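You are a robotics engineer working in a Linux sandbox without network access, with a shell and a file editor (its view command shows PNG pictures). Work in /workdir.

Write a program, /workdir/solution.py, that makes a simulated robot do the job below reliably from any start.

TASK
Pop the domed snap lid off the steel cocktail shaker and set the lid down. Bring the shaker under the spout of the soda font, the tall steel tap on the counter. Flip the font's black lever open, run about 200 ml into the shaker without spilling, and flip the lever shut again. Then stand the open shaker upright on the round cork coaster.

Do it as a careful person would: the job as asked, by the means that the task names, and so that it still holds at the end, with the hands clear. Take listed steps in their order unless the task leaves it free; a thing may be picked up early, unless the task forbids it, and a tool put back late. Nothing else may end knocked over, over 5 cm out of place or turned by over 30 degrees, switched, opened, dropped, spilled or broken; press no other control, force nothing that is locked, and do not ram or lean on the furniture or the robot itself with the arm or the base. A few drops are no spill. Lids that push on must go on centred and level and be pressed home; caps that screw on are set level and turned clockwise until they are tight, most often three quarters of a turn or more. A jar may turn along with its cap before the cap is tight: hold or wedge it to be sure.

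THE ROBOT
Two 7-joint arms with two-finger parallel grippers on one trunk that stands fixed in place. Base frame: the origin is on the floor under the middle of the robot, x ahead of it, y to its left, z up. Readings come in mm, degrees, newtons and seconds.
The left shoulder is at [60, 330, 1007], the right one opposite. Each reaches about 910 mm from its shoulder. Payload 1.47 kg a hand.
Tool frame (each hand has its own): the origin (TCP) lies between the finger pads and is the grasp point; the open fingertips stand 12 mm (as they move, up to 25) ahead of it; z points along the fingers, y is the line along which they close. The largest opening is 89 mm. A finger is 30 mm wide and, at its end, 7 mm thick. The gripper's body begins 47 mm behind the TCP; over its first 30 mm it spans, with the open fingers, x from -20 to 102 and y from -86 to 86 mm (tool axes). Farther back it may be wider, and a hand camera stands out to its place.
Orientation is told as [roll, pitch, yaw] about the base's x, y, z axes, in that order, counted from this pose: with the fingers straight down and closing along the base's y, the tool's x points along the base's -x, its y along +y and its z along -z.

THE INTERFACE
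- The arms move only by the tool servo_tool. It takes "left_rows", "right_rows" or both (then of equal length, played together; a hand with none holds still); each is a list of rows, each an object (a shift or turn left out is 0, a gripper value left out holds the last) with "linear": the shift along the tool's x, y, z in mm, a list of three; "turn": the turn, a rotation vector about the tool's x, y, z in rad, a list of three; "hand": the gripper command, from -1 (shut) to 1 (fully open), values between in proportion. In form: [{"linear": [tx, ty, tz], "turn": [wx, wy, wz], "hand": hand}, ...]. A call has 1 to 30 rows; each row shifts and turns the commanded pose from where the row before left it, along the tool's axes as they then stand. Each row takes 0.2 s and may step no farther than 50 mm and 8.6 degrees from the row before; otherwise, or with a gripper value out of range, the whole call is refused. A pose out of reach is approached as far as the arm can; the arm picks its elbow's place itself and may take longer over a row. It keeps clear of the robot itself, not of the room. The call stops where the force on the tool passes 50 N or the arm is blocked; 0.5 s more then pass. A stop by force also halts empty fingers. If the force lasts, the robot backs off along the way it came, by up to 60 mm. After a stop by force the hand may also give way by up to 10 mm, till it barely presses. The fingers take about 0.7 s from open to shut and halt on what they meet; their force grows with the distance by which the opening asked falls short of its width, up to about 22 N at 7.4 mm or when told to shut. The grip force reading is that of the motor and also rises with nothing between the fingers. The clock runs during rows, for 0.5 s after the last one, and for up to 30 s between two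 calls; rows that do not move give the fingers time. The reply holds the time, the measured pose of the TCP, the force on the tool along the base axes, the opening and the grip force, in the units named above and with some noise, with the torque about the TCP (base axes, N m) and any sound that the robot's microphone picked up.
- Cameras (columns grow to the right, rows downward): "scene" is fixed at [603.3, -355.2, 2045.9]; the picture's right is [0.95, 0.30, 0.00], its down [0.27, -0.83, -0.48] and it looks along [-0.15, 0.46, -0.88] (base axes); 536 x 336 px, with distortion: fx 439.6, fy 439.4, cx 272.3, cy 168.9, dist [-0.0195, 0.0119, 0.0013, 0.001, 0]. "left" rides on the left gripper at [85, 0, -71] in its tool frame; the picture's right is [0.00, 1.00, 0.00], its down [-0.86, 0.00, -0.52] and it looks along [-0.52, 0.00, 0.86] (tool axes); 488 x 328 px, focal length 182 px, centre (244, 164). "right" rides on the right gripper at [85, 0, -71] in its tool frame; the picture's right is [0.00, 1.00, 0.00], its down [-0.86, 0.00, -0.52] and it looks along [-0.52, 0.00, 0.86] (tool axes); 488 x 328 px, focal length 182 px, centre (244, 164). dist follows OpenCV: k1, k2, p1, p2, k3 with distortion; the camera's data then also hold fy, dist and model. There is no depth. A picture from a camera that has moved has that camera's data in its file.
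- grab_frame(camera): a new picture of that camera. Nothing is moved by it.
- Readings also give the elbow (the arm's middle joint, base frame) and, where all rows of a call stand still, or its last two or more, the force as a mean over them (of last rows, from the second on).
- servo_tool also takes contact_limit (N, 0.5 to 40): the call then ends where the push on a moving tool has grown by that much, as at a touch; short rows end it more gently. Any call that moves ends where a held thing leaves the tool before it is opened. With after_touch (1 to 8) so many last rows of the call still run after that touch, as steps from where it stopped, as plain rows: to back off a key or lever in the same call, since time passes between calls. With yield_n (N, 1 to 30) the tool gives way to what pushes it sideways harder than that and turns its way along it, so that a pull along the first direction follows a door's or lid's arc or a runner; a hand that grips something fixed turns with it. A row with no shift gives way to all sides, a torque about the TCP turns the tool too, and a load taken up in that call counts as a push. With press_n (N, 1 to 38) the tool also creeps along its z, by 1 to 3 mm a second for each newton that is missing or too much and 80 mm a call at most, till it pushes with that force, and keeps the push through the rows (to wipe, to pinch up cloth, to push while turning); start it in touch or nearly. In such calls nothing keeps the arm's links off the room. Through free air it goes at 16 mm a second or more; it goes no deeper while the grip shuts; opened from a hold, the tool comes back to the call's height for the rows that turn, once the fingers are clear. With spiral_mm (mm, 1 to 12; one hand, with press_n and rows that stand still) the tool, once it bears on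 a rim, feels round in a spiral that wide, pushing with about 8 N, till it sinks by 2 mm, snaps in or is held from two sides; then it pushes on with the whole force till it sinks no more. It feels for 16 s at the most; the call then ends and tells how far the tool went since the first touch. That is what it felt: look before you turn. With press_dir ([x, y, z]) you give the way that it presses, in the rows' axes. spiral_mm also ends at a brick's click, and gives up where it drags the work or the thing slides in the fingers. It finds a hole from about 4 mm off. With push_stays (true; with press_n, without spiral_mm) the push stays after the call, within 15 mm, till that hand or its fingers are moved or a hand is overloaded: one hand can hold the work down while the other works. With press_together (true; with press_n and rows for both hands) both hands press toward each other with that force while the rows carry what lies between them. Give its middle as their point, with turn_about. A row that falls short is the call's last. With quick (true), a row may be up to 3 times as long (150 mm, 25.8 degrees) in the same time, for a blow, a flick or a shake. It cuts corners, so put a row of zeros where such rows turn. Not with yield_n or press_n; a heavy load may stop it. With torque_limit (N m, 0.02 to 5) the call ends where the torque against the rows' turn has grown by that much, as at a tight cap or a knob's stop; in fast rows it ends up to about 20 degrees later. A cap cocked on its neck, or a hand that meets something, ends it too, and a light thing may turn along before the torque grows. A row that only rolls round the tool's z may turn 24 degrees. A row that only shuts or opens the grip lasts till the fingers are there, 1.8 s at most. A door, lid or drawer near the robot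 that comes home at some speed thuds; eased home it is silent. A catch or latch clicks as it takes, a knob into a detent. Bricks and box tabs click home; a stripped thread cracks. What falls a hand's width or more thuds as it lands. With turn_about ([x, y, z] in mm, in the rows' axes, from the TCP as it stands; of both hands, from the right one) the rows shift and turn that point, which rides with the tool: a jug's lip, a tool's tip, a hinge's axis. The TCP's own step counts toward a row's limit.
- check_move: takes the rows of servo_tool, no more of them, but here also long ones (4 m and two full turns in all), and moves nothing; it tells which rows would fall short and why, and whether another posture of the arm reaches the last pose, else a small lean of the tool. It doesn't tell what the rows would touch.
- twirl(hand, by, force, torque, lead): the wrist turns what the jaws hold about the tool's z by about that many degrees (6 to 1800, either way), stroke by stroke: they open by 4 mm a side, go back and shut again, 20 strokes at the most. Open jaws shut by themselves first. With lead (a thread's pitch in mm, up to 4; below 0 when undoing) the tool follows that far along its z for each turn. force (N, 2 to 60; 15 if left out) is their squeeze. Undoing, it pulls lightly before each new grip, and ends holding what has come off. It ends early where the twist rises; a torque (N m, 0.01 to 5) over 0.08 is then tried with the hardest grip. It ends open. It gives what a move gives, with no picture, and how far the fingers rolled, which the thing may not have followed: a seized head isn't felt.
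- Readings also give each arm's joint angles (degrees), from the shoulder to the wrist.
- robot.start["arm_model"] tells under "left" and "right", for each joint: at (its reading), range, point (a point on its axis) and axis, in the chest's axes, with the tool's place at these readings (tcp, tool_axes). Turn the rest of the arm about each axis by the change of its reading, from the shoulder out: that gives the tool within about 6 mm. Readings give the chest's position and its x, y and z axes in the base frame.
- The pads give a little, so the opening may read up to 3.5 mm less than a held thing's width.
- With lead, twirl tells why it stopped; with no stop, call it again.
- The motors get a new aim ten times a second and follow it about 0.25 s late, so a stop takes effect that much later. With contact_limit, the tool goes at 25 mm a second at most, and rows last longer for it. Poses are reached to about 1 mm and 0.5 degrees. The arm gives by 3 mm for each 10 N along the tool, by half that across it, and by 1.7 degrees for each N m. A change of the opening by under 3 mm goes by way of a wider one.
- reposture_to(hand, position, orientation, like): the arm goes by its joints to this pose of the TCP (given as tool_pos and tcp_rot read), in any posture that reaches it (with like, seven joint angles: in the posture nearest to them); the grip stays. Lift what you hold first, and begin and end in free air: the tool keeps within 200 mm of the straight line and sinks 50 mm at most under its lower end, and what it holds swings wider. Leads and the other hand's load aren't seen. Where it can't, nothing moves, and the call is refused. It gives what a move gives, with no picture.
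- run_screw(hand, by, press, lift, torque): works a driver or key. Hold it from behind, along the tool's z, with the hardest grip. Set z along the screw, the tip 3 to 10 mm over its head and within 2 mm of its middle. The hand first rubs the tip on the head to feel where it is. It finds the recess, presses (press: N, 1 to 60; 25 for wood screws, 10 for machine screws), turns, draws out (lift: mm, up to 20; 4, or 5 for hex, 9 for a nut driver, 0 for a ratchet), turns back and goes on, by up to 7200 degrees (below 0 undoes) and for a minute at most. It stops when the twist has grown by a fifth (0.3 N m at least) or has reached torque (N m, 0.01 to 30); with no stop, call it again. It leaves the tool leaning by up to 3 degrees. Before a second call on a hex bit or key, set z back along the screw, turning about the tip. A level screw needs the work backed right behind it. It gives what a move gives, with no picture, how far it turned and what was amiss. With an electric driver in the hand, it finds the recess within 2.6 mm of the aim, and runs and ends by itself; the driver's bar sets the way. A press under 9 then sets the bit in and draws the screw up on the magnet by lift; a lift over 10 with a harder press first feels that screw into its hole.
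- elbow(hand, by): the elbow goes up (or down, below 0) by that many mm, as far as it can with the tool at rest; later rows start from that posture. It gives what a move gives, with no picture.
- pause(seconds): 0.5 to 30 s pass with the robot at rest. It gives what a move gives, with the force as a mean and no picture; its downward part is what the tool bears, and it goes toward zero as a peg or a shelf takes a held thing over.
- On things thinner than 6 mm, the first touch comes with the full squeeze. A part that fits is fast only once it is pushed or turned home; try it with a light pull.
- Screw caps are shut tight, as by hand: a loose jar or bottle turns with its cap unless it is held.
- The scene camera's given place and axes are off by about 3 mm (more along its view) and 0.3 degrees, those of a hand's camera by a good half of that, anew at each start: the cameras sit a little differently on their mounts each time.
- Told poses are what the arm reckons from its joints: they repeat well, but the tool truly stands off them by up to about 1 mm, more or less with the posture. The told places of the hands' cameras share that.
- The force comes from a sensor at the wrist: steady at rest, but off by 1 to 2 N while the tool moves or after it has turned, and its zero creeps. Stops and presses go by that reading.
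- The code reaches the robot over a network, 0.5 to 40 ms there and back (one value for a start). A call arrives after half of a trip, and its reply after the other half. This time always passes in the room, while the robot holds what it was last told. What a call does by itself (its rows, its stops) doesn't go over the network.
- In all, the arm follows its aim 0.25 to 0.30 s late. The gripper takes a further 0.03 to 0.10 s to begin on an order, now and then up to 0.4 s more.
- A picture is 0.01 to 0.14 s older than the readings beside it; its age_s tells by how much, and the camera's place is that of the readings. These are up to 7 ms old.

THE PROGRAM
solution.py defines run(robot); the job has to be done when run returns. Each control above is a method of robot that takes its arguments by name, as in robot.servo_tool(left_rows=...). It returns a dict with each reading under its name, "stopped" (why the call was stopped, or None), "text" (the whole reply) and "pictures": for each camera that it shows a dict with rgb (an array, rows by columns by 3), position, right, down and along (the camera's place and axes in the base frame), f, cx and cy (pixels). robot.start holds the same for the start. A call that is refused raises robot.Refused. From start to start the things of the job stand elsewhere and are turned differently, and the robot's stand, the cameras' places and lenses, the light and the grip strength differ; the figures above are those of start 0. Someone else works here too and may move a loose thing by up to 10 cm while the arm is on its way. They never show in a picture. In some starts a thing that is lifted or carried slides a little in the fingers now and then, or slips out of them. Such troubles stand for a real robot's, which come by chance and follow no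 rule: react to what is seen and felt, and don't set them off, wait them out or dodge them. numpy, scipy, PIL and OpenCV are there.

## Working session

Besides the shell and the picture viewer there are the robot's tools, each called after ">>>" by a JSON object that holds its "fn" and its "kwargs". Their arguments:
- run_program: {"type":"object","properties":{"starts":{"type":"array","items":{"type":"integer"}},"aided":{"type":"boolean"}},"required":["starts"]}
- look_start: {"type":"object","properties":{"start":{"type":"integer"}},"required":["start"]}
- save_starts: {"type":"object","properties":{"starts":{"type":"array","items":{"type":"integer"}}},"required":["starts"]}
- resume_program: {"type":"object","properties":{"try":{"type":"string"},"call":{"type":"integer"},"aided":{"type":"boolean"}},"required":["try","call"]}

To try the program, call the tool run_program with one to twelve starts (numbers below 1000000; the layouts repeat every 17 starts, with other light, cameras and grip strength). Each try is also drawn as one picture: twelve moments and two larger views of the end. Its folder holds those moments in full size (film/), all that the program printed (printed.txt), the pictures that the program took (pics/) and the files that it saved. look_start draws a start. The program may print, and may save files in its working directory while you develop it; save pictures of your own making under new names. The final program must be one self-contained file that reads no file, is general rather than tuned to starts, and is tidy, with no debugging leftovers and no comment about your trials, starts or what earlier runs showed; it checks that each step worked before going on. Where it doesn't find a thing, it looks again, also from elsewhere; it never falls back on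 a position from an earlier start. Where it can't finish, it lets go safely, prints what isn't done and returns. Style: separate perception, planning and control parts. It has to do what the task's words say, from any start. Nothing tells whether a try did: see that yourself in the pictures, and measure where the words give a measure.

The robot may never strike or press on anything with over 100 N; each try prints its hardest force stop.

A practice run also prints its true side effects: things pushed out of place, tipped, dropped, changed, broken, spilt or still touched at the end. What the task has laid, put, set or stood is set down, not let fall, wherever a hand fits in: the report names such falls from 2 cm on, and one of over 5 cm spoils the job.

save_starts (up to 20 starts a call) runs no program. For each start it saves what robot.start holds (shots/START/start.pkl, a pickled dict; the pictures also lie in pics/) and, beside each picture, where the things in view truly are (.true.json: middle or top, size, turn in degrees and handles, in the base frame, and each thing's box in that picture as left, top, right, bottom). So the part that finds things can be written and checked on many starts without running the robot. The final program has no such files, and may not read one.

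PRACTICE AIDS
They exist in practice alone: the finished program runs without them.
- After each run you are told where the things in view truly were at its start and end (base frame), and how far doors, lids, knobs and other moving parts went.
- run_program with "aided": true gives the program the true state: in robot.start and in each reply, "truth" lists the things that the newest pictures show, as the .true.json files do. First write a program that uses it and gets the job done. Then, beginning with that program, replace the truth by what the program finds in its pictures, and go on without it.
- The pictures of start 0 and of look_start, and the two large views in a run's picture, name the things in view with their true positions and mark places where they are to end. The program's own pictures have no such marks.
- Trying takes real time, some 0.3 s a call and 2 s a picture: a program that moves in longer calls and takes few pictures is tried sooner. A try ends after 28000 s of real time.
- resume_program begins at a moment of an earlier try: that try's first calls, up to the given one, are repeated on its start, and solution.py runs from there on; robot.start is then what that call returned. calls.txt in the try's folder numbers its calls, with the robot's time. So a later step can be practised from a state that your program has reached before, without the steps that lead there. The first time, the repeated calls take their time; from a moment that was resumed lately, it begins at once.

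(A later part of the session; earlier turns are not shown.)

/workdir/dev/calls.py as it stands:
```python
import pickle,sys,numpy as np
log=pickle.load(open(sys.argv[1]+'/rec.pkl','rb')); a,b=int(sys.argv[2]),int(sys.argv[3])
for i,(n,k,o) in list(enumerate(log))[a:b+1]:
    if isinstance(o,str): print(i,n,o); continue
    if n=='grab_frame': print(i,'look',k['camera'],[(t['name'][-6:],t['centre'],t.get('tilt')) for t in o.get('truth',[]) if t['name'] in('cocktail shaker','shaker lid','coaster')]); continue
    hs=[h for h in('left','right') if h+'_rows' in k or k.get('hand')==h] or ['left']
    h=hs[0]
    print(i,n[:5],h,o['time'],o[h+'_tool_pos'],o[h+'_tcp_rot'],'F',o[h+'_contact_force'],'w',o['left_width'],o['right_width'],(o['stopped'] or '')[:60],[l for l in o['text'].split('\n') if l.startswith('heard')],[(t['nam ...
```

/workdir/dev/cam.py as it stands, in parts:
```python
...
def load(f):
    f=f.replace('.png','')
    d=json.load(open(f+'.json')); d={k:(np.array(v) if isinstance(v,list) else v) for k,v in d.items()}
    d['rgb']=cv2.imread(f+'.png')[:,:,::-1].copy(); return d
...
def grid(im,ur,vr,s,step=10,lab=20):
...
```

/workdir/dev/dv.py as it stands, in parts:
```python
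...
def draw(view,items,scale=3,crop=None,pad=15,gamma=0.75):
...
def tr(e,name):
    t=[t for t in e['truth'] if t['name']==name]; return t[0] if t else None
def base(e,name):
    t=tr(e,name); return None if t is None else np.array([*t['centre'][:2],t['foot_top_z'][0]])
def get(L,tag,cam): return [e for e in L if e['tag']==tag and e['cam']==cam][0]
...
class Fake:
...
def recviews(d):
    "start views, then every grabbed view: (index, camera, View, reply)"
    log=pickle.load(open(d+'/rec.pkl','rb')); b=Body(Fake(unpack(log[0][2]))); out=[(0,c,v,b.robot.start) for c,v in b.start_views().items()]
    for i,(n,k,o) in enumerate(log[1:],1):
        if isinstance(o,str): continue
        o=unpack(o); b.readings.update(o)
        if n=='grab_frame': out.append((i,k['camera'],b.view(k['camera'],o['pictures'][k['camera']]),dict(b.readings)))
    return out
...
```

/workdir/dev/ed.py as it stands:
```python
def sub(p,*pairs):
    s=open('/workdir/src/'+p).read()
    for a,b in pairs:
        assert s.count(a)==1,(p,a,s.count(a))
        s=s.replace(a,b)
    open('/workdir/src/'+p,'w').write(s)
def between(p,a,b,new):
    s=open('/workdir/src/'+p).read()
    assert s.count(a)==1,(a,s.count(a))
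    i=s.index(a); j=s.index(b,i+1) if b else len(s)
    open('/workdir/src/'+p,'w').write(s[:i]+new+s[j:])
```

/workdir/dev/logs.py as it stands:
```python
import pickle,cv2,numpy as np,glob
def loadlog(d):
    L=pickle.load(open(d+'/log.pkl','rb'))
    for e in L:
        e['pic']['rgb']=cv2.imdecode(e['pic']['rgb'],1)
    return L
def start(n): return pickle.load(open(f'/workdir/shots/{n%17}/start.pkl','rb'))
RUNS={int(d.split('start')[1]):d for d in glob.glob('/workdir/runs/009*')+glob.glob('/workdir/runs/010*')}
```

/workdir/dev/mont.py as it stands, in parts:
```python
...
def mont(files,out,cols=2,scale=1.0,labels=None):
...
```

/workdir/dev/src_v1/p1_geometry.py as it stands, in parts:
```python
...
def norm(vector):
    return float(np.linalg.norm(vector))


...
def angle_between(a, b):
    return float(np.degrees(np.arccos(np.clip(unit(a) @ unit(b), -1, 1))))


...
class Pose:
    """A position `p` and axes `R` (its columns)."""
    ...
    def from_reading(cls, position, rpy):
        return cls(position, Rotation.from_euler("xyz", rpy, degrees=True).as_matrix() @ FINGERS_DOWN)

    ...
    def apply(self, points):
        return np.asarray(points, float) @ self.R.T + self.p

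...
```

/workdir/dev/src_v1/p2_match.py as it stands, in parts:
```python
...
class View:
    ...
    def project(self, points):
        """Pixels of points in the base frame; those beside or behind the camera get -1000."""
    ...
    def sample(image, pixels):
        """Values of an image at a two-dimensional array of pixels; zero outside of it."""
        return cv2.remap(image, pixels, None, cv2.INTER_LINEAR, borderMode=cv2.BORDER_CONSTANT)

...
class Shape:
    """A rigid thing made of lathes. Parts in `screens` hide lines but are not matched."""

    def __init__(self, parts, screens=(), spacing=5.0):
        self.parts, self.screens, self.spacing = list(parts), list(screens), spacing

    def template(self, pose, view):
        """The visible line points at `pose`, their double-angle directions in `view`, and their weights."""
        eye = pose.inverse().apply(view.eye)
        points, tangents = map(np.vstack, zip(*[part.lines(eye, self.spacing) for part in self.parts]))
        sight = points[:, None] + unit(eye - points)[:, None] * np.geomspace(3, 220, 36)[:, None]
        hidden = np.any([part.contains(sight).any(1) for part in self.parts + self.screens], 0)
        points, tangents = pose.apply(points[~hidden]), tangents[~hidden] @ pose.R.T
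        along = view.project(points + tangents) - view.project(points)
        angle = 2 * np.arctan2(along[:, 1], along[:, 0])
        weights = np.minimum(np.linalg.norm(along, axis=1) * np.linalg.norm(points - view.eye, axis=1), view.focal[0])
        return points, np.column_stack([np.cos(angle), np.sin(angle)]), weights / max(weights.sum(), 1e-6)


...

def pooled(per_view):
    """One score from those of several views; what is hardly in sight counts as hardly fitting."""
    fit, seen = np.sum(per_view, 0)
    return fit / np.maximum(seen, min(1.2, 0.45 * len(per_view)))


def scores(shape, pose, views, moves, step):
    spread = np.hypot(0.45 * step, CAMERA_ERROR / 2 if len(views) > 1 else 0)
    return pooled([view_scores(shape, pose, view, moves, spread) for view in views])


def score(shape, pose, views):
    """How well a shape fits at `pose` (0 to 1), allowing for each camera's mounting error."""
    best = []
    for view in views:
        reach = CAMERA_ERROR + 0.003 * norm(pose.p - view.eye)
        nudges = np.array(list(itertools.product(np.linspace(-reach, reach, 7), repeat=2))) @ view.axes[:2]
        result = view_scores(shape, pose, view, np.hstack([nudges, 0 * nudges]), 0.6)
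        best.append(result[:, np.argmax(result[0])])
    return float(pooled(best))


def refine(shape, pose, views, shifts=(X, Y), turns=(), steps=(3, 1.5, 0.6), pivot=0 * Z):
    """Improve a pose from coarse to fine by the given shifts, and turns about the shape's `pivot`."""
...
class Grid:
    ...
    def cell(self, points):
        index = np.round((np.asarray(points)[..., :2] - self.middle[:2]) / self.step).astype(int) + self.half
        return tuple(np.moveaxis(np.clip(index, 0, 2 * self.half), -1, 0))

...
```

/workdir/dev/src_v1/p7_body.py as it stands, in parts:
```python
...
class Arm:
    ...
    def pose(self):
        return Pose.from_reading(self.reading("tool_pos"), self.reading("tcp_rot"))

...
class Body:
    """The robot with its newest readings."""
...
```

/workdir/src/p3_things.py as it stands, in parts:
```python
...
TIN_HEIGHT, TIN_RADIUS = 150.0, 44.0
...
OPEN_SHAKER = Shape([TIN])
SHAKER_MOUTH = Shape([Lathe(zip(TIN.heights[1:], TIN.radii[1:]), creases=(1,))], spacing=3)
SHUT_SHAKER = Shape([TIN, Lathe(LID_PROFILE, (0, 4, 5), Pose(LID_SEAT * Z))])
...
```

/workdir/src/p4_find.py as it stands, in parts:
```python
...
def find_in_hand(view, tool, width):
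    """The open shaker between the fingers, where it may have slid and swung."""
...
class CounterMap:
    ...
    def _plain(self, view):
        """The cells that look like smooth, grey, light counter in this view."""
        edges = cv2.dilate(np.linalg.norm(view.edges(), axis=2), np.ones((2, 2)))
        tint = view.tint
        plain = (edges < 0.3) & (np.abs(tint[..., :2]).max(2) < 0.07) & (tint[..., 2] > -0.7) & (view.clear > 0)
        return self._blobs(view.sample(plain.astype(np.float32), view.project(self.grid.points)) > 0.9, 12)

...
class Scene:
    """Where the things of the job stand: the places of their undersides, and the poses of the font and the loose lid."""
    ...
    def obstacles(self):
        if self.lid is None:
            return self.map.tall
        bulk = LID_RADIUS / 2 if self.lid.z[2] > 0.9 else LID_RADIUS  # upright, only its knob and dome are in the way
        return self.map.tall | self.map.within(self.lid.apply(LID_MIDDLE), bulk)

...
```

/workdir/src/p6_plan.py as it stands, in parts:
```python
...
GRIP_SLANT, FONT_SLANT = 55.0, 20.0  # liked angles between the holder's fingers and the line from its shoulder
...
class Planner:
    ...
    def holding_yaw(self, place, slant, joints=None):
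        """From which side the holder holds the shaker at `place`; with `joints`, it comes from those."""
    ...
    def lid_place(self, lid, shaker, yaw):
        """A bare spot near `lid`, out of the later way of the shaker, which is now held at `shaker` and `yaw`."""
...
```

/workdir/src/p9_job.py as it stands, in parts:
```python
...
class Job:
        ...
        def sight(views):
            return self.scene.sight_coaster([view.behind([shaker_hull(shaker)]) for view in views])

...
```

```bash
cd /workdir && cat runs/018_start20/trace.txt | cut -c1-220 | tail -22; python3 dev/calls.py runs/018_start20 28 42 t | cut -c1-300; for s in 13 17 18 19 21; do grep -E "run_soda|weigh|flip|shut_lever|STOP" runs/018_start$s/trace.txt | cut -c1-170; echo; done
```

```text
  holding_yaw([358.9, 169.9, 900.0],55.0) -> -83.2  #10-10 t16 w88.8/88.8
  find_near(Shape,[358.9, 169.9, 900.0],[View,View],140.0) -> M(P([359.5, 169.9, 900.0] z[0.0, 0.0, 1.0]),0.54)  #14-14 t19 w88.8/88.8
  close_in(-83.2) -> True  #14-25 t36 w78.0/88.8
    find_near(Shape,[359.5, 169.9, 900.0],[View,View],140.0) -> M(P([358.9, 169.9, 900.0] z[0.0, 0.0, 1.0]),0.59)  #17-17 t27 w88.8/88.8
    find_near(Shape,[358.9, 169.9, 900.0],[View,View],140.0) -> M(P([359.4, 169.8, 900.0] z[0.0, 0.0, 1.0]),0.58)  #21-21 t31 w88.8/88.8
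    find_near(Shape,[359.4, 169.8, 900.0],[View,View],140.0) -> M(P([358.8, 169.8, 900.0] z[0.0, 0.0, 1.0]),0.55)  #24-24 t34 w88.8/88.8
    stands_at([359.6, 169.9, 900.0]) -> None  #25-25 t36 w78.0/88.8
remove_lid() -> EXC  #25-36 t58 w78.0/88.8
  lid_place([359.6, 169.9, 900.0],[359.6, 169.9, 900.0],-83.2) -> [595.0, 205.0, 900.0]  #25-25 t36 w78.0/88.8
  pop_lid([595.0, 205.0, 900.0],True) -> True  #25-29 t44 w78.0/35.5
    take_lid([P([357.1, 165.6, 1106.0] z[0.29, 0.49, -0.82]),P([591.5, 201.5, 965.0] z[0.41, 0.41, -0.82]),60.0,P([595.0, 205.0, 900.0] z[0.0, 0.0, 1.0])]) -> True  #25-28 t42 w78.0/35.5
    stands_at([359.6, 169.9, 900.6]) -> None  #28-28 t42 w78.0/35.5
    ['heard: pop']
  set_lid_down(True) -> EXC  #29-36 t58 w78.0/88.8
    put_lid_down() -> True  #29-33 t53 w78.0/35.5
      STOP right stopped in row 14 (right hand): the force on the tool changed by as much as was asked; the commanded at P([591.5, 203.3, 966.3] z[0.4, 0.41, -0.82]) F[0.0, 0.1, 0.4] #33
    leave_lid() -> None  #33-36 t58 w78.0/88.8
    go(P([582.8, 192.8, 1225.2] z[0.41, 0.41, -0.82])) -> EXC  #36-36 t58 w78.0/88.8
let_go() -> None  #36-41 t64 w88.8/88.8
  put_down([359.2, 169.3, 900.6]) -> True  #37-39 t61 w88.8/88.8
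    STOP left stopped in row 3 (left hand): the force on the tool changed by as much as was asked; the commanded p at P([359.1, 171.1, 975.3] z[0.12, -0.99, -0.09]) F[0.1, 0.0, 0.1] #38
  back_off() -> None  #40-41 t64 w88.8/88.8
28 servo right 42.0 [356.5, 165.3, 1106.6] [-0.1, 35.2, -121.1] F [-1.1, -0.9, 5.9] w 78.0 35.5  [] [('ker', [360.0, 170.0, 975.0], 0), ('lid', [360.0, 170.0, 1070.0], 0)]
29 servo right 44.5 [357.1, 165.3, 1138.1] [0.1, 34.7, -121.0] F [0.0, 0.1, -0.8] w 78.0 35.5  ['heard: pop'] [('ker', [359.0, 169.0, 975.0], 0), ('lid', [360.0, 170.0, 1101.0], 0)]
30 servo right 45.5 [356.9, 164.9, 1143.2] [-0.2, 35.4, -121.2] F [0.1, -0.1, -0.5] w 78.0 35.5  [] [('ker', [360.0, 169.0, 975.0], 0), ('lid', [360.0, 170.0, 1106.0], 0)]
31 servo right 48.2 [591.1, 201.6, 1142.6] [-0.4, 35.3, -135.1] F [-0.1, 0.2, -0.6] w 78.0 35.5  [] [('ker', [360.0, 169.0, 975.0], 0), ('lid', [596.0, 206.0, 1106.0], 0)]
32 servo right 50.1 [591.4, 201.8, 1001.6] [-0.3, 35.3, -135.1] F [0.1, -0.1, -0.7] w 78.0 35.5  [] [('ker', [360.0, 169.0, 975.0], 0), ('lid', [596.0, 206.0, 965.0], 0)]
33 servo right 53.4 [591.5, 203.3, 966.3] [-0.3, 35.3, -135.0] F [0.0, 0.1, 0.4] w 78.0 35.5 stopped in row 14 (right hand): the force on the tool change [] [('ker', [360.0, 169.0, 975.0], 0), ('lid', [596.0, 207.0, 930.0], 0)]
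34 servo right 54.5 [592.0, 202.4, 966.3] [-0.3, 35.3, -135.0] F [-0.1, 0.0, -0.1] w 78.0 59.5  [] [('ker', [360.0, 169.0, 975.0], 0), ('lid', [596.0, 207.0, 929.0], 0)]
35 servo right 56.9 [592.7, 202.6, 1190.9] [-0.2, 35.3, -135.1] F [-0.2, 0.1, 0.3] w 78.0 59.5  [] [('ker', [360.0, 169.0, 975.0], 0), ('lid', [596.0, 207.0, 929.0], 0)]
36 servo right 58.0 [592.0, 202.9, 1190.9] [-0.2, 35.3, -135.1] F [-0.1, 0.0, 0.0] w 78.0 88.8  [] [('ker', [360.0, 169.0, 975.0], 0), ('lid', [596.0, 207.0, 929.0], 0)]
37 servo left 58.9 [359.1, 171.4, 975.4] [-0.9, 84.9, 95.9] F [-0.1, 0.0, -0.1] w 78.0 88.8  [] [('ker', [360.0, 169.0, 975.0], 0), ('lid', [596.0, 207.0, 929.0], 0)]
38 servo left 59.9 [359.1, 171.1, 975.3] [-1.3, 85.0, 95.5] F [0.1, 0.0, 0.1] w 78.0 88.8 stopped in row 3 (left hand): the force on the tool changed  [] [('ker', [360.0, 169.0, 975.0], 0), ('lid', [596.0, 207.0, 929.0], 0)]
39 servo left 60.8 [359.1, 171.1, 975.3] [-1.3, 85.0, 95.5] F [0.1, 0.2, -0.1] w 88.8 88.8  [] [('ker', [360.0, 169.0, 975.0], 0), ('lid', [596.0, 207.0, 929.0], 0)]
40 servo left 61.6 [359.1, 171.1, 975.2] [-1.3, 85.0, 95.5] F [0.1, 0.1, 0.2] w 88.8 88.8  [] [('ker', [360.0, 169.0, 975.0], 0), ('lid', [596.0, 207.0, 929.0], 0)]
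41 servo left 63.7 [346.5, 278.5, 985.5] [-1.7, 85.0, 95.1] F [0.1, -0.4, 0.1] w 88.8 88.8  [] [('ker', [360.0, 169.0, 975.0], 0), ('lid', [596.0, 207.0, 929.0], 0)]
      STOP right stopped in row 14 (right hand): the force on the tool changed by as much as was asked; the commanded at P([273.2, -28.5, 969.4] z[0.33, 0.47, -0.82]) F[0
  weigh(8) -> 187.7  #72-73 t115 w77.7/22.9
  run_soda(200.0,187.7) -> 201.6  #73-79 t132 w77.7/22.9
    flip(0,39.0) -> None  #73-74 t117 w77.7/22.9
    weigh(2.0) -> 273.4  #74-75 t119 w77.7/22.9
    weigh(1.0) -> 345.8  #75-76 t121 w77.7/22.9
    shut_lever(39.0) -> None  #76-78 t123 w77.7/22.9
      flip(39.0,1) -> None  #76-77 t122 w77.7/22.9
      STOP right stopped in row 3 (right hand): the force on the tool changed by as much as was asked; the commanded  at P([758.7, -120.5, 1264.4] z[0.91, 0.22, -0.35]) F
    weigh(8) -> 388.6  #78-79 t132 w77.7/22.9
    STOP left stopped in row 16 (left hand): the force on the tool changed by as much as was asked; the commanded  at P([333.5, -129.2, 980.2] z[-0.56, -0.82, -0.08]) F[0

      STOP right stopped in row 13 (right hand): the force on the tool changed by as much as was asked; the commanded at P([263.6, 80.4, 970.9] z[0.25, 0.51, -0.82]) F[-0
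  weigh(8) -> 185.6  #85-86 t136 w76.9/22.9
  run_soda(200.0,185.6) -> 201.6  #86-92 t153 w76.9/22.9
    flip(0,39.0) -> None  #86-87 t138 w76.9/22.9
    weigh(2.0) -> 286.6  #87-88 t140 w76.9/22.9
    weigh(0.7) -> 367.2  #88-89 t142 w76.9/22.9
    shut_lever(39.0) -> None  #89-91 t144 w76.9/22.9
      flip(39.0,1) -> None  #89-90 t143 w76.9/22.9
      STOP right stopped in row 4 (right hand): the force on the tool changed by as much as was asked; the commanded  at P([759.3, -21.6, 1264.4] z[0.89, 0.31, -0.35]) F[
    weigh(8) -> 375.4  #91-92 t153 w76.9/22.9
    STOP left stopped in row 15 (left hand): the force on the tool changed by as much as was asked; the commanded  at P([331.2, -27.8, 982.0] z[-0.74, -0.67, -0.08]) F[0.

      STOP right stopped in row 14 (right hand): the force on the tool changed by as much as was asked; the commanded at P([268.4, 26.2, 968.8] z[0.29, 0.49, -0.82]) F[-0
  weigh(8) -> 186.7  #78-79 t124 w78.7/22.8
  run_soda(200.0,186.7) -> 201.6  #79-85 t141 w78.7/22.8
    flip(0,39.0) -> None  #79-80 t126 w78.7/22.8
    weigh(2.0) -> 240.7  #80-81 t128 w78.7/22.8
    weigh(0.8) -> 313.1  #81-82 t130 w78.7/22.8
    shut_lever(39.0) -> None  #82-84 t132 w78.7/22.8
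      flip(39.0,1) -> None  #82-83 t131 w78.7/22.8
      STOP right stopped in row 3 (right hand): the force on the tool changed by as much as was asked; the commanded  at P([760.0, -72.5, 1264.3] z[0.9, 0.26, -0.36]) F[-
    weigh(8) -> 389.6  #84-85 t141 w78.7/22.8
    STOP left stopped in row 16 (left hand): the force on the tool changed by as much as was asked; the commanded  at P([332.3, -78.7, 990.5] z[-0.52, -0.84, -0.14]) F[-0

      STOP right stopped in row 14 (right hand): the force on the tool changed by as much as was asked; the commanded at P([262.3, -17.2, 966.8] z[0.31, 0.49, -0.82]) F[-
  weigh(8) -> 182.6  #73-74 t123 w77.2/22.9
  run_soda(200.0,182.6) -> 201.6  #74-80 t140 w77.2/22.9
    flip(0,39.0) -> None  #74-75 t124 w77.2/22.9
    weigh(2.0) -> 267.2  #75-76 t127 w77.2/22.9
    weigh(0.9) -> 326.4  #76-77 t128 w77.2/22.9
    shut_lever(39.0) -> None  #77-79 t131 w77.2/22.9
      flip(39.0,1) -> None  #77-78 t130 w77.2/22.9
      STOP right stopped in row 3 (right hand): the force on the tool changed by as much as was asked; the commanded  at P([760.8, -121.1, 1262.8] z[0.91, 0.22, -0.35]) F
    weigh(8) -> 378.4  #79-80 t140 w77.2/22.9
    STOP left stopped in row 16 (left hand): the force on the tool changed by as much as was asked; the commanded  at P([331.2, -125.4, 981.1] z[-0.42, -0.91, -0.07]) F[-

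      STOP right stopped in row 13 (right hand): the force on the tool changed by as much as was asked; the commanded at P([358.1, 36.6, 969.2] z[0.36, 0.45, -0.82]) F[-0
      STOP left stopped in row 2 (left hand): the force on the tool changed by as much as was asked; the commanded p at P([804.5, -67.9, 988.6] z[0.53, -0.85, -0.01]) F[0
        STOP left stopped in row 4 (left hand): the force on the tool changed by as much as was asked; the commanded p at P([804.8, -68.3, 988.3] z[0.53, -0.85, -0.01]) F
        STOP left stopped in row 4 (left hand): the force on the tool changed by as much as was asked; the commanded p at P([804.5, -68.0, 988.1] z[0.53, -0.85, -0.01]) F
        STOP left stopped in row 4 (left hand): the force on the tool changed by as much as was asked; the commanded p at P([804.7, -68.7, 988.2] z[0.53, -0.85, -0.01]) F
  weigh(8) -> 164.2  #82-83 t128 w76.4/22.9
  run_soda(200.0,164.2) -> 201.6  #83-88 t145 w76.4/22.9
    flip(0,39.0) -> None  #83-84 t130 w76.4/22.9
    weigh(2.5) -> 279.5  #84-85 t133 w76.4/22.9
    shut_lever(39.0) -> None  #85-87 t136 w76.4/22.9
      flip(39.0,1) -> None  #85-86 t135 w76.4/22.9
      STOP right stopped in row 2 (right hand): the force on the tool changed by as much as was asked; the commanded  at P([858.0, -71.5, 1262.4] z[0.91, 0.23, -0.34]) F[
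    weigh(8) -> 371.3  #87-88 t145 w76.4/22.9
    STOP left stopped in row 2 (left hand): the force on the tool changed by as much as was asked; the commanded p at P([804.7, -62.9, 989.5] z[0.52, -0.85, 0.06]) F[0.3,
      STOP left stopped in row 4 (left hand): the force on the tool changed by as much as was asked; the commanded p at P([805.0, -63.4, 989.2] z[0.52, -0.85, 0.06]) F[1.
      STOP left stopped in row 4 (left hand): the force on the tool changed by as much as was asked; the commanded p at P([804.7, -63.4, 989.0] z[0.52, -0.85, 0.06]) F[1.
      STOP left stopped in row 4 (left hand): the force on the tool changed by as much as was asked; the commanded p at P([805.0, -63.6, 988.6] z[0.52, -0.85, 0.06]) F[0.
    STOP left stopped in row 15 (left hand): the force on the tool changed by as much as was asked; the commanded  at P([429.0, -82.2, 984.6] z[-0.22, -0.97, -0.05]) F[-0
```

View /workdir/runs/018_start20/film.png

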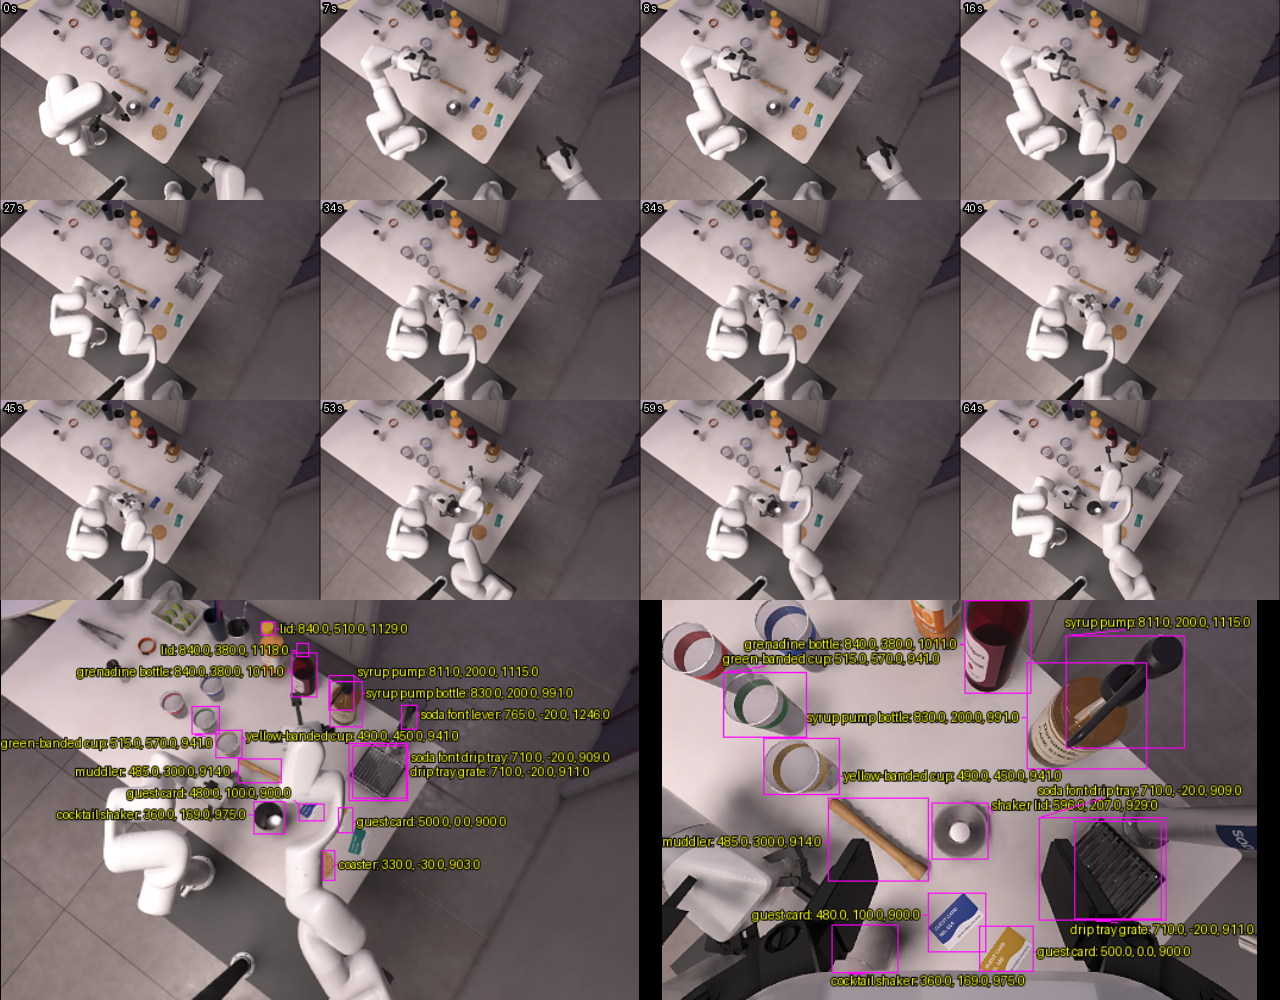

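```bash
cd /workdir && cat > dev/w6.py <<'E'
exec(open('/workdir/dev/dv.py').read())
import time,os
np.set_printoptions(suppress=True,precision=0,linewidth=200); ims=[]
for d in sys.argv[1:]:
    R=recviews(d); V=[v for _,_,v,_ in R][:6]; b=Body(Fake(R[0][3]))
    sc=Scene(V,V[3:]); P=Planner(sc,b.left.model,b.right.model)
    yaw=P.holding_yaw(sc.shaker,GRIP_SLANT); lid=P.lid_place(sc.shaker,sc.shaker,yaw); print(d,yaw,lid-sc.shaker)
    M=sc.map; im=np.dstack([M.bare*150+M.top*50,M.bare*150+M.top*50,sc.obstacles()*255]).astype(np.uint8)
    for p,r in((lid,48),(sc.shaker,40),(sc.coaster,50)):
        i,j=M.grid.cell(p); cv2.circle(im,(int(j),int(i)),int(r/5),(0,255,255),1)
    ims.append(im[::-1,::-1].copy())
mont(ims,'view/m.png',3,2.0)
E
python3 dev/w6.py runs/018_start{13,17,18,19,20,21}; grep -n "" runs/018_start21/trace.txt | sed -n '48,135p' | cut -c1-200 | grep -v -E "find_in_hand|inspect"
```

```text
runs/018_start13 -95.67521723320672 [-85. -97.   0.]
runs/018_start17 -83.45531489223785 [-93. -88.   0.]
runs/018_start18 -90.01756275064722 [-91. -89.   0.]
runs/018_start19 -95.61108423979132 [-90. -92.   0.]
runs/018_start20 -82.81239893475289 [237.  32.   0.]
runs/018_start21 -82.55134591163286 [-101.  -76.    0.]
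49:      see_shaker() -> P([-58.9, -5.5, -6.2] z[1.0, 0.0, -0.01])  #68-69 t102 w76.4/88.8
51:    lift() -> None  #69-77 t110 w76.4/88.8
53:        see_shaker() -> P([-58.5, -5.2, -5.8] z[1.0, -0.0, -0.01])  #69-70 t102 w76.4/88.8
55:      STOP left stopped in row 2 (left hand): the force on the tool changed by as much as was asked; the commanded p at P([804.5, -67.9, 988.6] z[0.53, -0.85, -0.01]) F[0.8, -0.5, 1.5] #72
56:      put_down([803.5, -56.6, 918.6]) -> False  #72-75 t109 w76.4/88.8
57:        STOP left stopped in row 4 (left hand): the force on the tool changed by as much as was asked; the commanded p at P([804.8, -68.3, 988.3] z[0.53, -0.85, -0.01]) F[0.8, -0.1, 0.8] #73
58:        STOP left stopped in row 4 (left hand): the force on the tool changed by as much as was asked; the commanded p at P([804.5, -68.0, 988.1] z[0.53, -0.85, -0.01]) F[0.7, -0.8, 0.2] #74
59:        STOP left stopped in row 4 (left hand): the force on the tool changed by as much as was asked; the commanded p at P([804.7, -68.7, 988.2] z[0.53, -0.85, -0.01]) F[0.4, 0.3, 0.9] #75
61:        see_shaker() -> P([-73.5, -0.5, 7.2] z[1.0, -0.0, -0.03])  #75-76 t109 w76.4/88.8
63:    carry([808.5, -70.5, 900.6],-58.1) -> None  #77-78 t111 w76.4/88.8
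65:      see_shaker() -> P([-73.8, -0.2, 7.7] z[1.0, 0.0, -0.03])  #78-79 t111 w76.4/88.8
67:fill() -> None  #79-92 t149 w76.4/88.8
68:  take_lever() -> None  #79-82 t119 w76.4/22.9
69:  weigh(8) -> 164.2  #82-83 t128 w76.4/22.9
70:  run_soda(200.0,164.2) -> 201.6  #83-88 t145 w76.4/22.9
71:    flip(0,39.0) -> None  #83-84 t130 w76.4/22.9
72:    weigh(2.5) -> 279.5  #84-85 t133 w76.4/22.9
73:    shut_lever(39.0) -> None  #85-87 t136 w76.4/22.9
74:      flip(39.0,1) -> None  #85-86 t135 w76.4/22.9
75:      STOP right stopped in row 2 (right hand): the force on the tool changed by as much as was asked; the commanded  at P([858.0, -71.5, 1262.4] z[0.91, 0.23, -0.34]) F[-0.8, -1.7, -0.2] #87
76:    weigh(8) -> 371.3  #87-88 t145 w76.4/22.9
77:  leave_lever() -> None  #88-90 t149 w76.4/88.8
78:  see_lever_shut() -> None  #90-92 t149 w76.4/88.8
79:    lever_angle(P([808.5, -70.5, 900.6] z[0.0, 0.0, 1.0]),[View,View]) -> 0.0  #92-92 t149 w76.4/88.8
80:serve() -> None  #92-138 t209 w88.8/88.8
81:  lift() -> None  #92-100 t157 w76.4/88.8
83:      see_shaker() -> P([-59.9, -6.5, -15.1] z[1.0, 0.0, 0.07])  #92-93 t149 w76.4/88.8
85:    STOP left stopped in row 2 (left hand): the force on the tool changed by as much as was asked; the commanded p at P([804.7, -62.9, 989.5] z[0.52, -0.85, 0.06]) F[0.3, -0.2, -0.1] #95
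86:    put_down([802.3, -46.1, 918.6]) -> False  #95-98 t155 w76.4/88.8
87:      STOP left stopped in row 4 (left hand): the force on the tool changed by as much as was asked; the commanded p at P([805.0, -63.4, 989.2] z[0.52, -0.85, 0.06]) F[1.4, -0.4, 1.2] #96
88:      STOP left stopped in row 4 (left hand): the force on the tool changed by as much as was asked; the commanded p at P([804.7, -63.4, 989.0] z[0.52, -0.85, 0.06]) F[1.1, -0.1, 0.6] #97
89:      STOP left stopped in row 4 (left hand): the force on the tool changed by as much as was asked; the commanded p at P([805.0, -63.6, 988.6] z[0.52, -0.85, 0.06]) F[0.6, -0.4, 0.6] #98
91:      see_shaker() -> P([-72.8, -1.5, 0.7] z[1.0, 0.0, 0.03])  #98-99 t155 w76.4/88.8
93:  carry([730.6, 57.7, 900.6],-58.7) -> None  #100-108 t169 w76.0/88.8
94:    lift() -> None  #101-103 t161 w76.0/88.8
96:        see_shaker() -> P([-74.6, -0.2, 5.5] z[1.0, -0.0, -0.03])  #101-102 t158 w76.0/88.8
98:  go(P([440.3, -208.2, 1190.6] z[-0.05, 0.71, -0.71])) -> None  #108-109 t173 w76.0/88.8
99:  sight_coaster() -> [430.5, -80.5, 900.6]  #109-110 t173 w76.0/88.8
100:    find_coaster([View],[Grid]) -> M(P([430.5, -80.5, 900.6] z[0.0, 0.0, 1.0]),0.69)  #110-110 t173 w76.0/88.8
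101:  holding_yaw([430.5, -80.5, 900.6],55.0,[52.6, 45.0, -54.6, 103.0, 139.2, 80.4, -124.0]) -> -102.9  #110-110 t173 w76.0/88.8
102:  carry([430.5, -80.5, 900.6],-102.9) -> None  #110-128 t199 w77.3/88.8
103:    lift() -> None  #115-117 t183 w76.9/88.8
105:        see_shaker() -> P([-80.0, -0.5, 6.0] z[1.0, 0.0, -0.06])  #115-116 t181 w76.9/88.8
107:    lift() -> None  #120-122 t189 w77.3/88.8
109:        see_shaker() -> P([-82.3, -0.5, 6.5] z[1.0, 0.0, -0.06])  #120-121 t188 w77.3/88.8
111:  lift() -> None  #128-130 t200 w77.3/88.8
113:      see_shaker() -> P([-82.7, -0.2, 6.7] z[1.0, 0.0, -0.06])  #128-129 t199 w77.3/88.8
115:  sight_coaster() -> [430.5, -79.5, 900.6]  #130-131 t200 w77.3/88.8
116:    find_coaster([View],[Grid]) -> M(P([430.5, -79.5, 900.6] z[0.0, 0.0, 1.0]),0.61)  #131-131 t200 w77.3/88.8
117:  put_down([430.5, -79.5, 906.6]) -> True  #131-133 t205 w88.8/88.8
118:    STOP left stopped in row 15 (left hand): the force on the tool changed by as much as was asked; the commanded  at P([429.0, -82.2, 984.6] z[-0.22, -0.97, -0.05]) F[-0.4, 0.4, -3.3] #132
119:  back_off() -> None  #133-134 t207 w88.8/88.8
120:  find_near(Shape,[429.3, -82.1, 906.6],[View,View],140.0) -> M(P([430.2, -79.7, 906.6] z[0.0, 0.0, 1.0]),0.37)  #136-136 t207 w88.8/88.8
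121:  sight_coaster() -> [430.5, -79.0, 900.6]  #136-137 t207 w88.8/88.8
122:    find_coaster([View],[Grid]) -> M(P([430.5, -79.0, 900.6] z[0.0, 0.0, 1.0]),0.67)  #137-137 t207 w88.8/88.8
```

View /workdir/view/m.png

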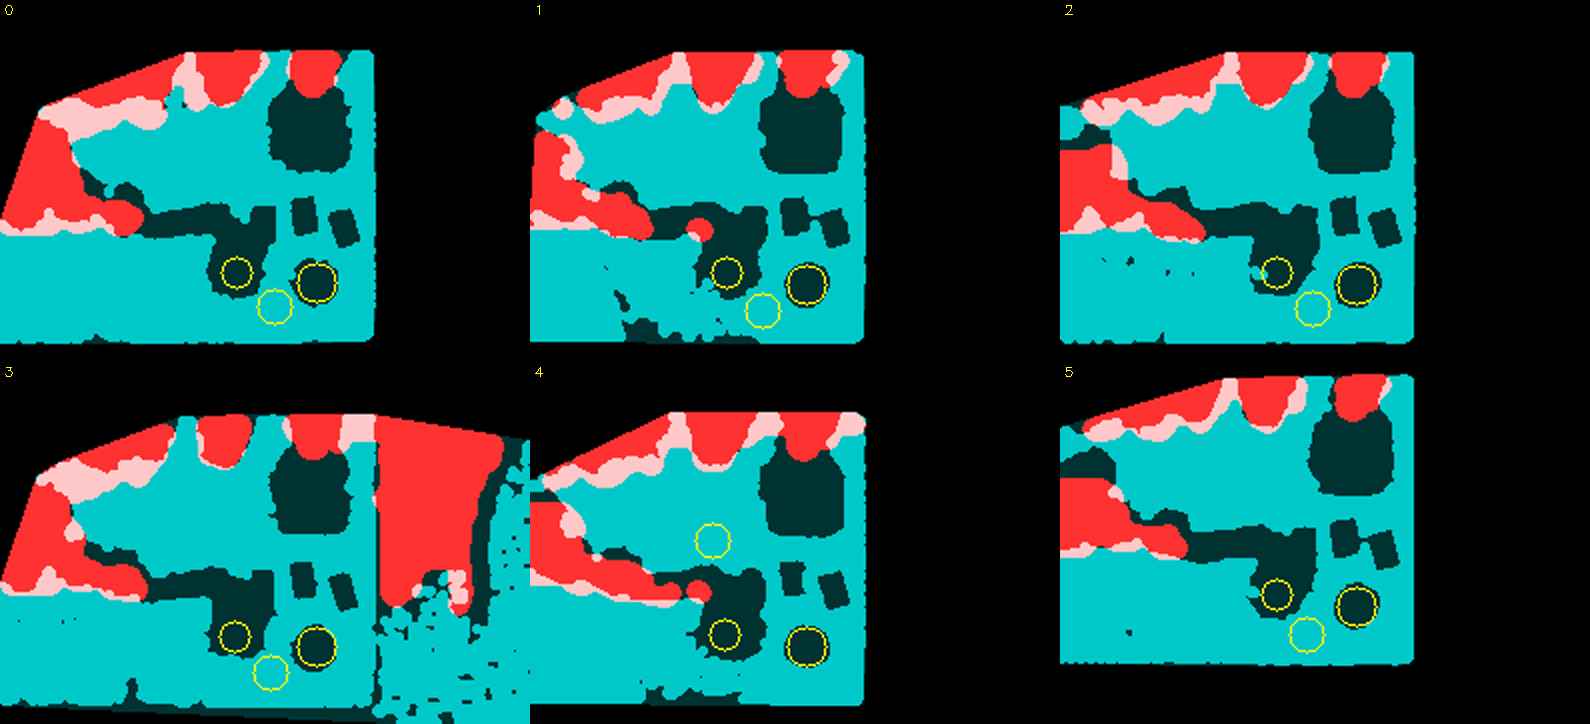

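```bash
cd /workdir && cat > dev/w7.py <<'E'
exec(open('/workdir/dev/dv.py').read())
np.set_printoptions(suppress=True,precision=2,linewidth=200); ims=[]
for i,c,v,o in recviews('runs/018_start21'):
    if i in (69,76,93,99):
        b=Body(Fake({**recviews.__globals__['pickle'].load(open('shots/4/start.pkl','rb')),**o})); tool=b.left.pose
        m=find_in_hand(v,tool,b.left.width); t=Pose(base(o,'cocktail shaker'))
        t2=refine(SHAKER_MOUTH,t,[v],np.eye(3),(tool.R[:,1],),(1,.5,.25),TIN_HEIGHT*Z)
        print(i,m.pose.p,m.pose.z,m.score,'true',t.p,tr(o,'cocktail shaker').get('tilt'),t2.pose.p,t2.score)
        ims+= [draw(v,[(SHAKER_MOUTH,m.pose)],scale=1.6),draw(v,[(SHAKER_MOUTH,t2.pose)],scale=1.6)]
mont(ims[:2]+ims[4:6],'view/m.png',2,1)
E
python3 dev/w7.py
```

```text
69 [804.98 -57.96 942.58] [ 0.04 -0.05  1.  ] 0.7266563922248239 true [807. -71. 931.] 1 [810.59 -73.81 927.  ] 0.616952569462739
76 [808.54 -73.75 914.6 ] [-0.01  0.01  1.  ] 0.6007773071582515 true [805. -69. 918.] 1 [809.63 -74.73 914.5 ] 0.5723247116874818
93 [803.71 -50.02 939.51] [ 0.05 -0.08  1.  ] 0.7297789536249452 true [807. -68. 929.] 1 [810.75 -71.5  925.25] 0.5931433068960814
99 [809.15 -67.41 915.98] [-0.02  0.03  1.  ] 0.5468050045311332 true [805. -64. 917.] 3 [808.88 -67.41 915.75] 0.5754536802824497
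```

View /workdir/view/m.png

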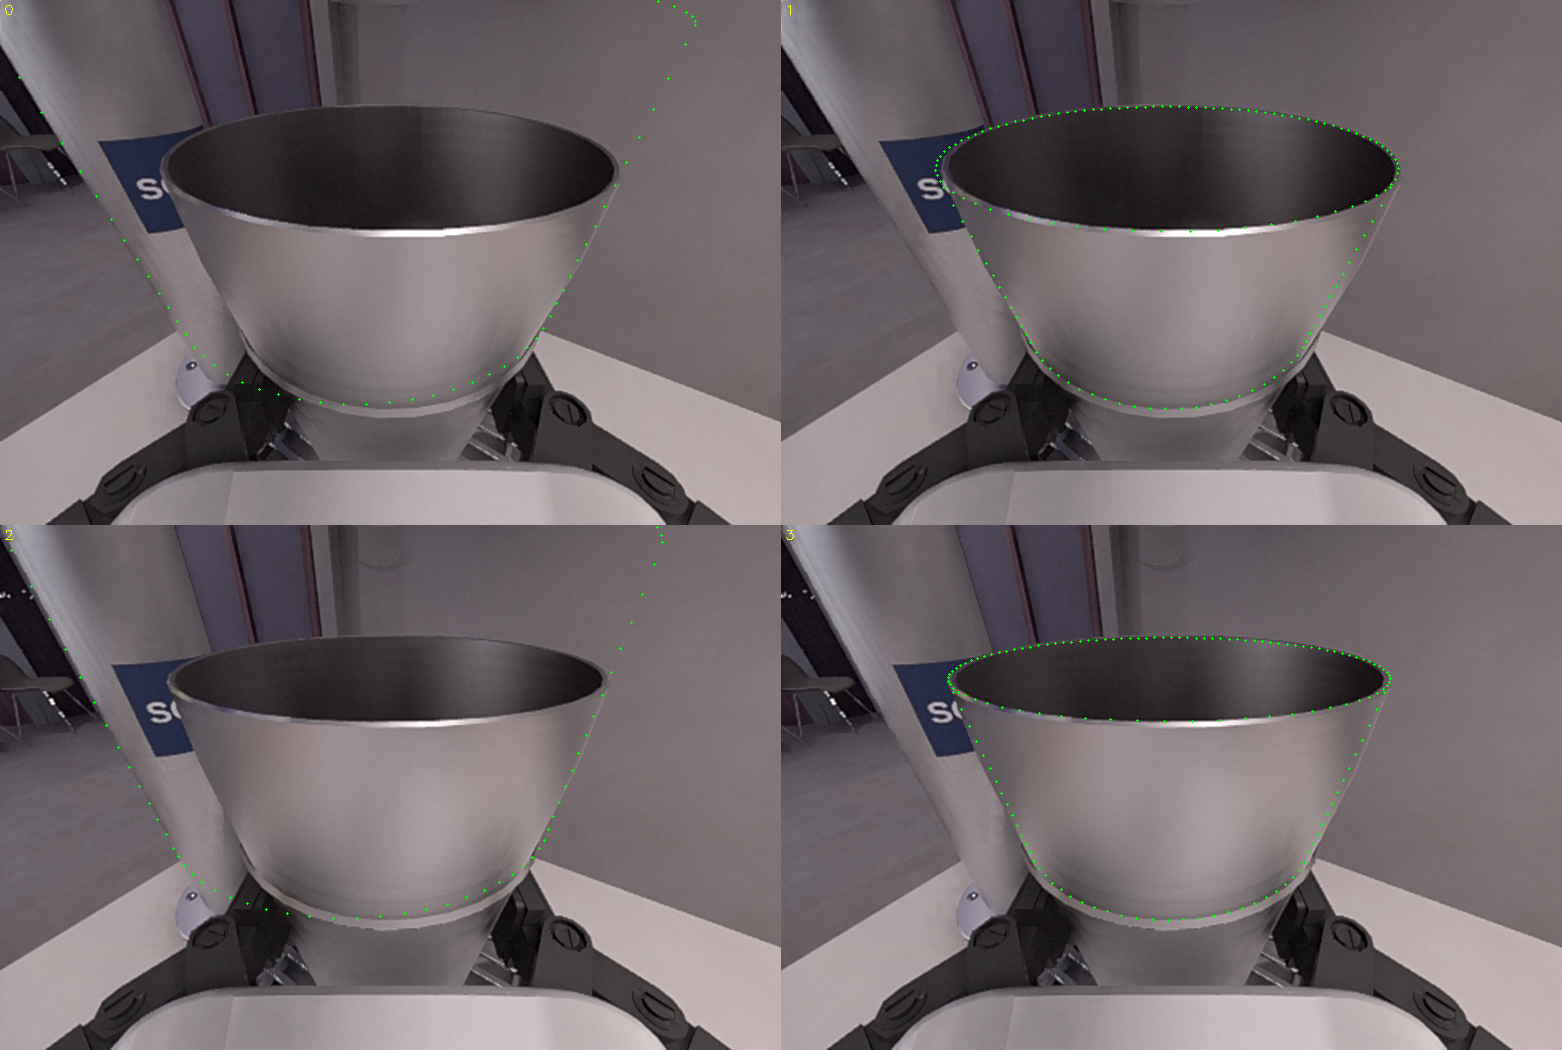

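```bash
cd /workdir && python3 - <<'E'
exec(open('dev/ed.py').read())
sub('p2_match.py',
('''    """A rigid thing made of lathes. Parts in `screens` hide lines but are not matched."""

    def __init__(self, parts, screens=(), spacing=5.0):
        self.parts, self.screens, self.spacing = list(parts), list(screens), spacing
''','''    """A rigid thing made of lathes.

    Parts in `screens` hide lines but are not matched. `shown` is the least share of it that should be in sight.
    """

    def __init__(self, parts, screens=(), spacing=5.0, shown=0.45):
        self.parts, self.screens, self.spacing, self.shown = list(parts), list(screens), spacing, shown

    def pooled(self, per_view):
        """One score from those of several views; what is hardly in sight counts as hardly fitting."""
        fit, seen = np.sum(per_view, 0)
        return fit / np.maximum(seen, self.shown * min(2.7, len(per_view)))
'''),
('''def pooled(per_view):
    """One score from those of several views; what is hardly in sight counts as hardly fitting."""
    fit, seen = np.sum(per_view, 0)
    return fit / np.maximum(seen, min(1.2, 0.45 * len(per_view)))


''',''),
("    return pooled([view_scores","    return shape.pooled([view_scores"),
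("float(pooled(best))","float(shape.pooled(best))"))
sub('p3_things.py',("creases=(1,))], spacing=3)","creases=(1,))], spacing=3, shown=0.85)"))
E
cat > dev/w8.py <<'E'
exec(open('/workdir/dev/dv.py').read())
np.set_printoptions(suppress=True,precision=1,linewidth=200)
for d in sys.argv[1:]:
    out=[]; e0=None
    for i,c,v,o in recviews(d):
        if c!='left' or not 60<o['left_width']<88 or tr(o,'cocktail shaker') is None: continue
        tool=Pose.from_reading(o['left_tool_pos'],o['left_tcp_rot'])
        m=find_in_hand(v,tool,o['left_width']); t=tr(o,'cocktail shaker')
        e=(m.pose.apply(75*Z)-t['centre'])@tool.R; e0=e if e0 is None else e0
        da=angle_between(m.pose.z,Z)-t.get('tilt',0)
        out.append((i,norm(e-e0),da,m.score))
    out=np.array(out); 
    if len(out): print(d,len(out),'cal',e0,'maxerr %.1f ang %.1f minscore %.2f'%(out[:,1].max(),abs(out[:,2]).max(),out[:,3].min()),out[(out[:,1]>4)|(abs(out[:,2])>3)].round(2).tolist())
E
time python3 dev/w8.py runs/012_start0 runs/013* runs/018*
```

```text
runs/012_start0 9 cal [-1.5  1.5  4.2] maxerr 2.2 ang 0.8 minscore 0.53 []
runs/013_start10 13 cal [-1.3  0.8 -3. ] maxerr 2.9 ang 0.9 minscore 0.54 []
runs/013_start13 13 cal [ 0.4  0.8 -0.4] maxerr 2.8 ang 1.7 minscore 0.28 []
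runs/013_start4 10 cal [ 2.4  1.2 -1.7] maxerr 2.3 ang 1.0 minscore 0.53 []
runs/013_start5 10 cal [-0.1 -0.8  0.8] maxerr 2.7 ang 0.8 minscore 0.46 []
runs/013_start8 10 cal [ 1.6  0.2 -2.2] maxerr 2.3 ang 0.7 minscore 0.53 []
runs/018_start13 10 cal [ 0.5  1.4 -0.4] maxerr 1.8 ang 0.9 minscore 0.45 []
runs/018_start17 11 cal [-1.  -2.1  0.6] maxerr 2.8 ang 0.9 minscore 0.53 []
runs/018_start18 11 cal [ 1.5 -3.   1.2] maxerr 2.9 ang 1.3 minscore 0.54 []
runs/018_start19 9 cal [ 1.4 -0.1  0.5] maxerr 2.4 ang 0.8 minscore 0.42 []
runs/018_start21 17 cal [-4.3  0.3  5.1] maxerr 3.6 ang 1.0 minscore 0.55 []
real	0m39.177s
user	0m37.116s
sys	0m2.252s
```

```bash
cd /workdir && cat > dev/w9.py <<'E'
exec(open('/workdir/dev/dv.py').read())
np.set_printoptions(suppress=True,precision=0,linewidth=200); ims=[]
R=recviews(sys.argv[1]); V=[v for _,_,v,_ in R][:6]
sc=Scene(V,V[3:]); M=sc.map
for v in V:
    px=v.project(M.grid.points); im=v.sample(v.rgb,px)[:,:,::-1].astype(np.uint8).copy()
    ims.append(im[::-1,::-1].copy())
for v in V:
    ims.append(np.dstack([M._plain(v)*255]*3).astype(np.uint8)[::-1,::-1].copy())
mont(ims,'view/m.png',3,1.6)
E
python3 dev/w9.py runs/018_start19
```

```text
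(no output)
```

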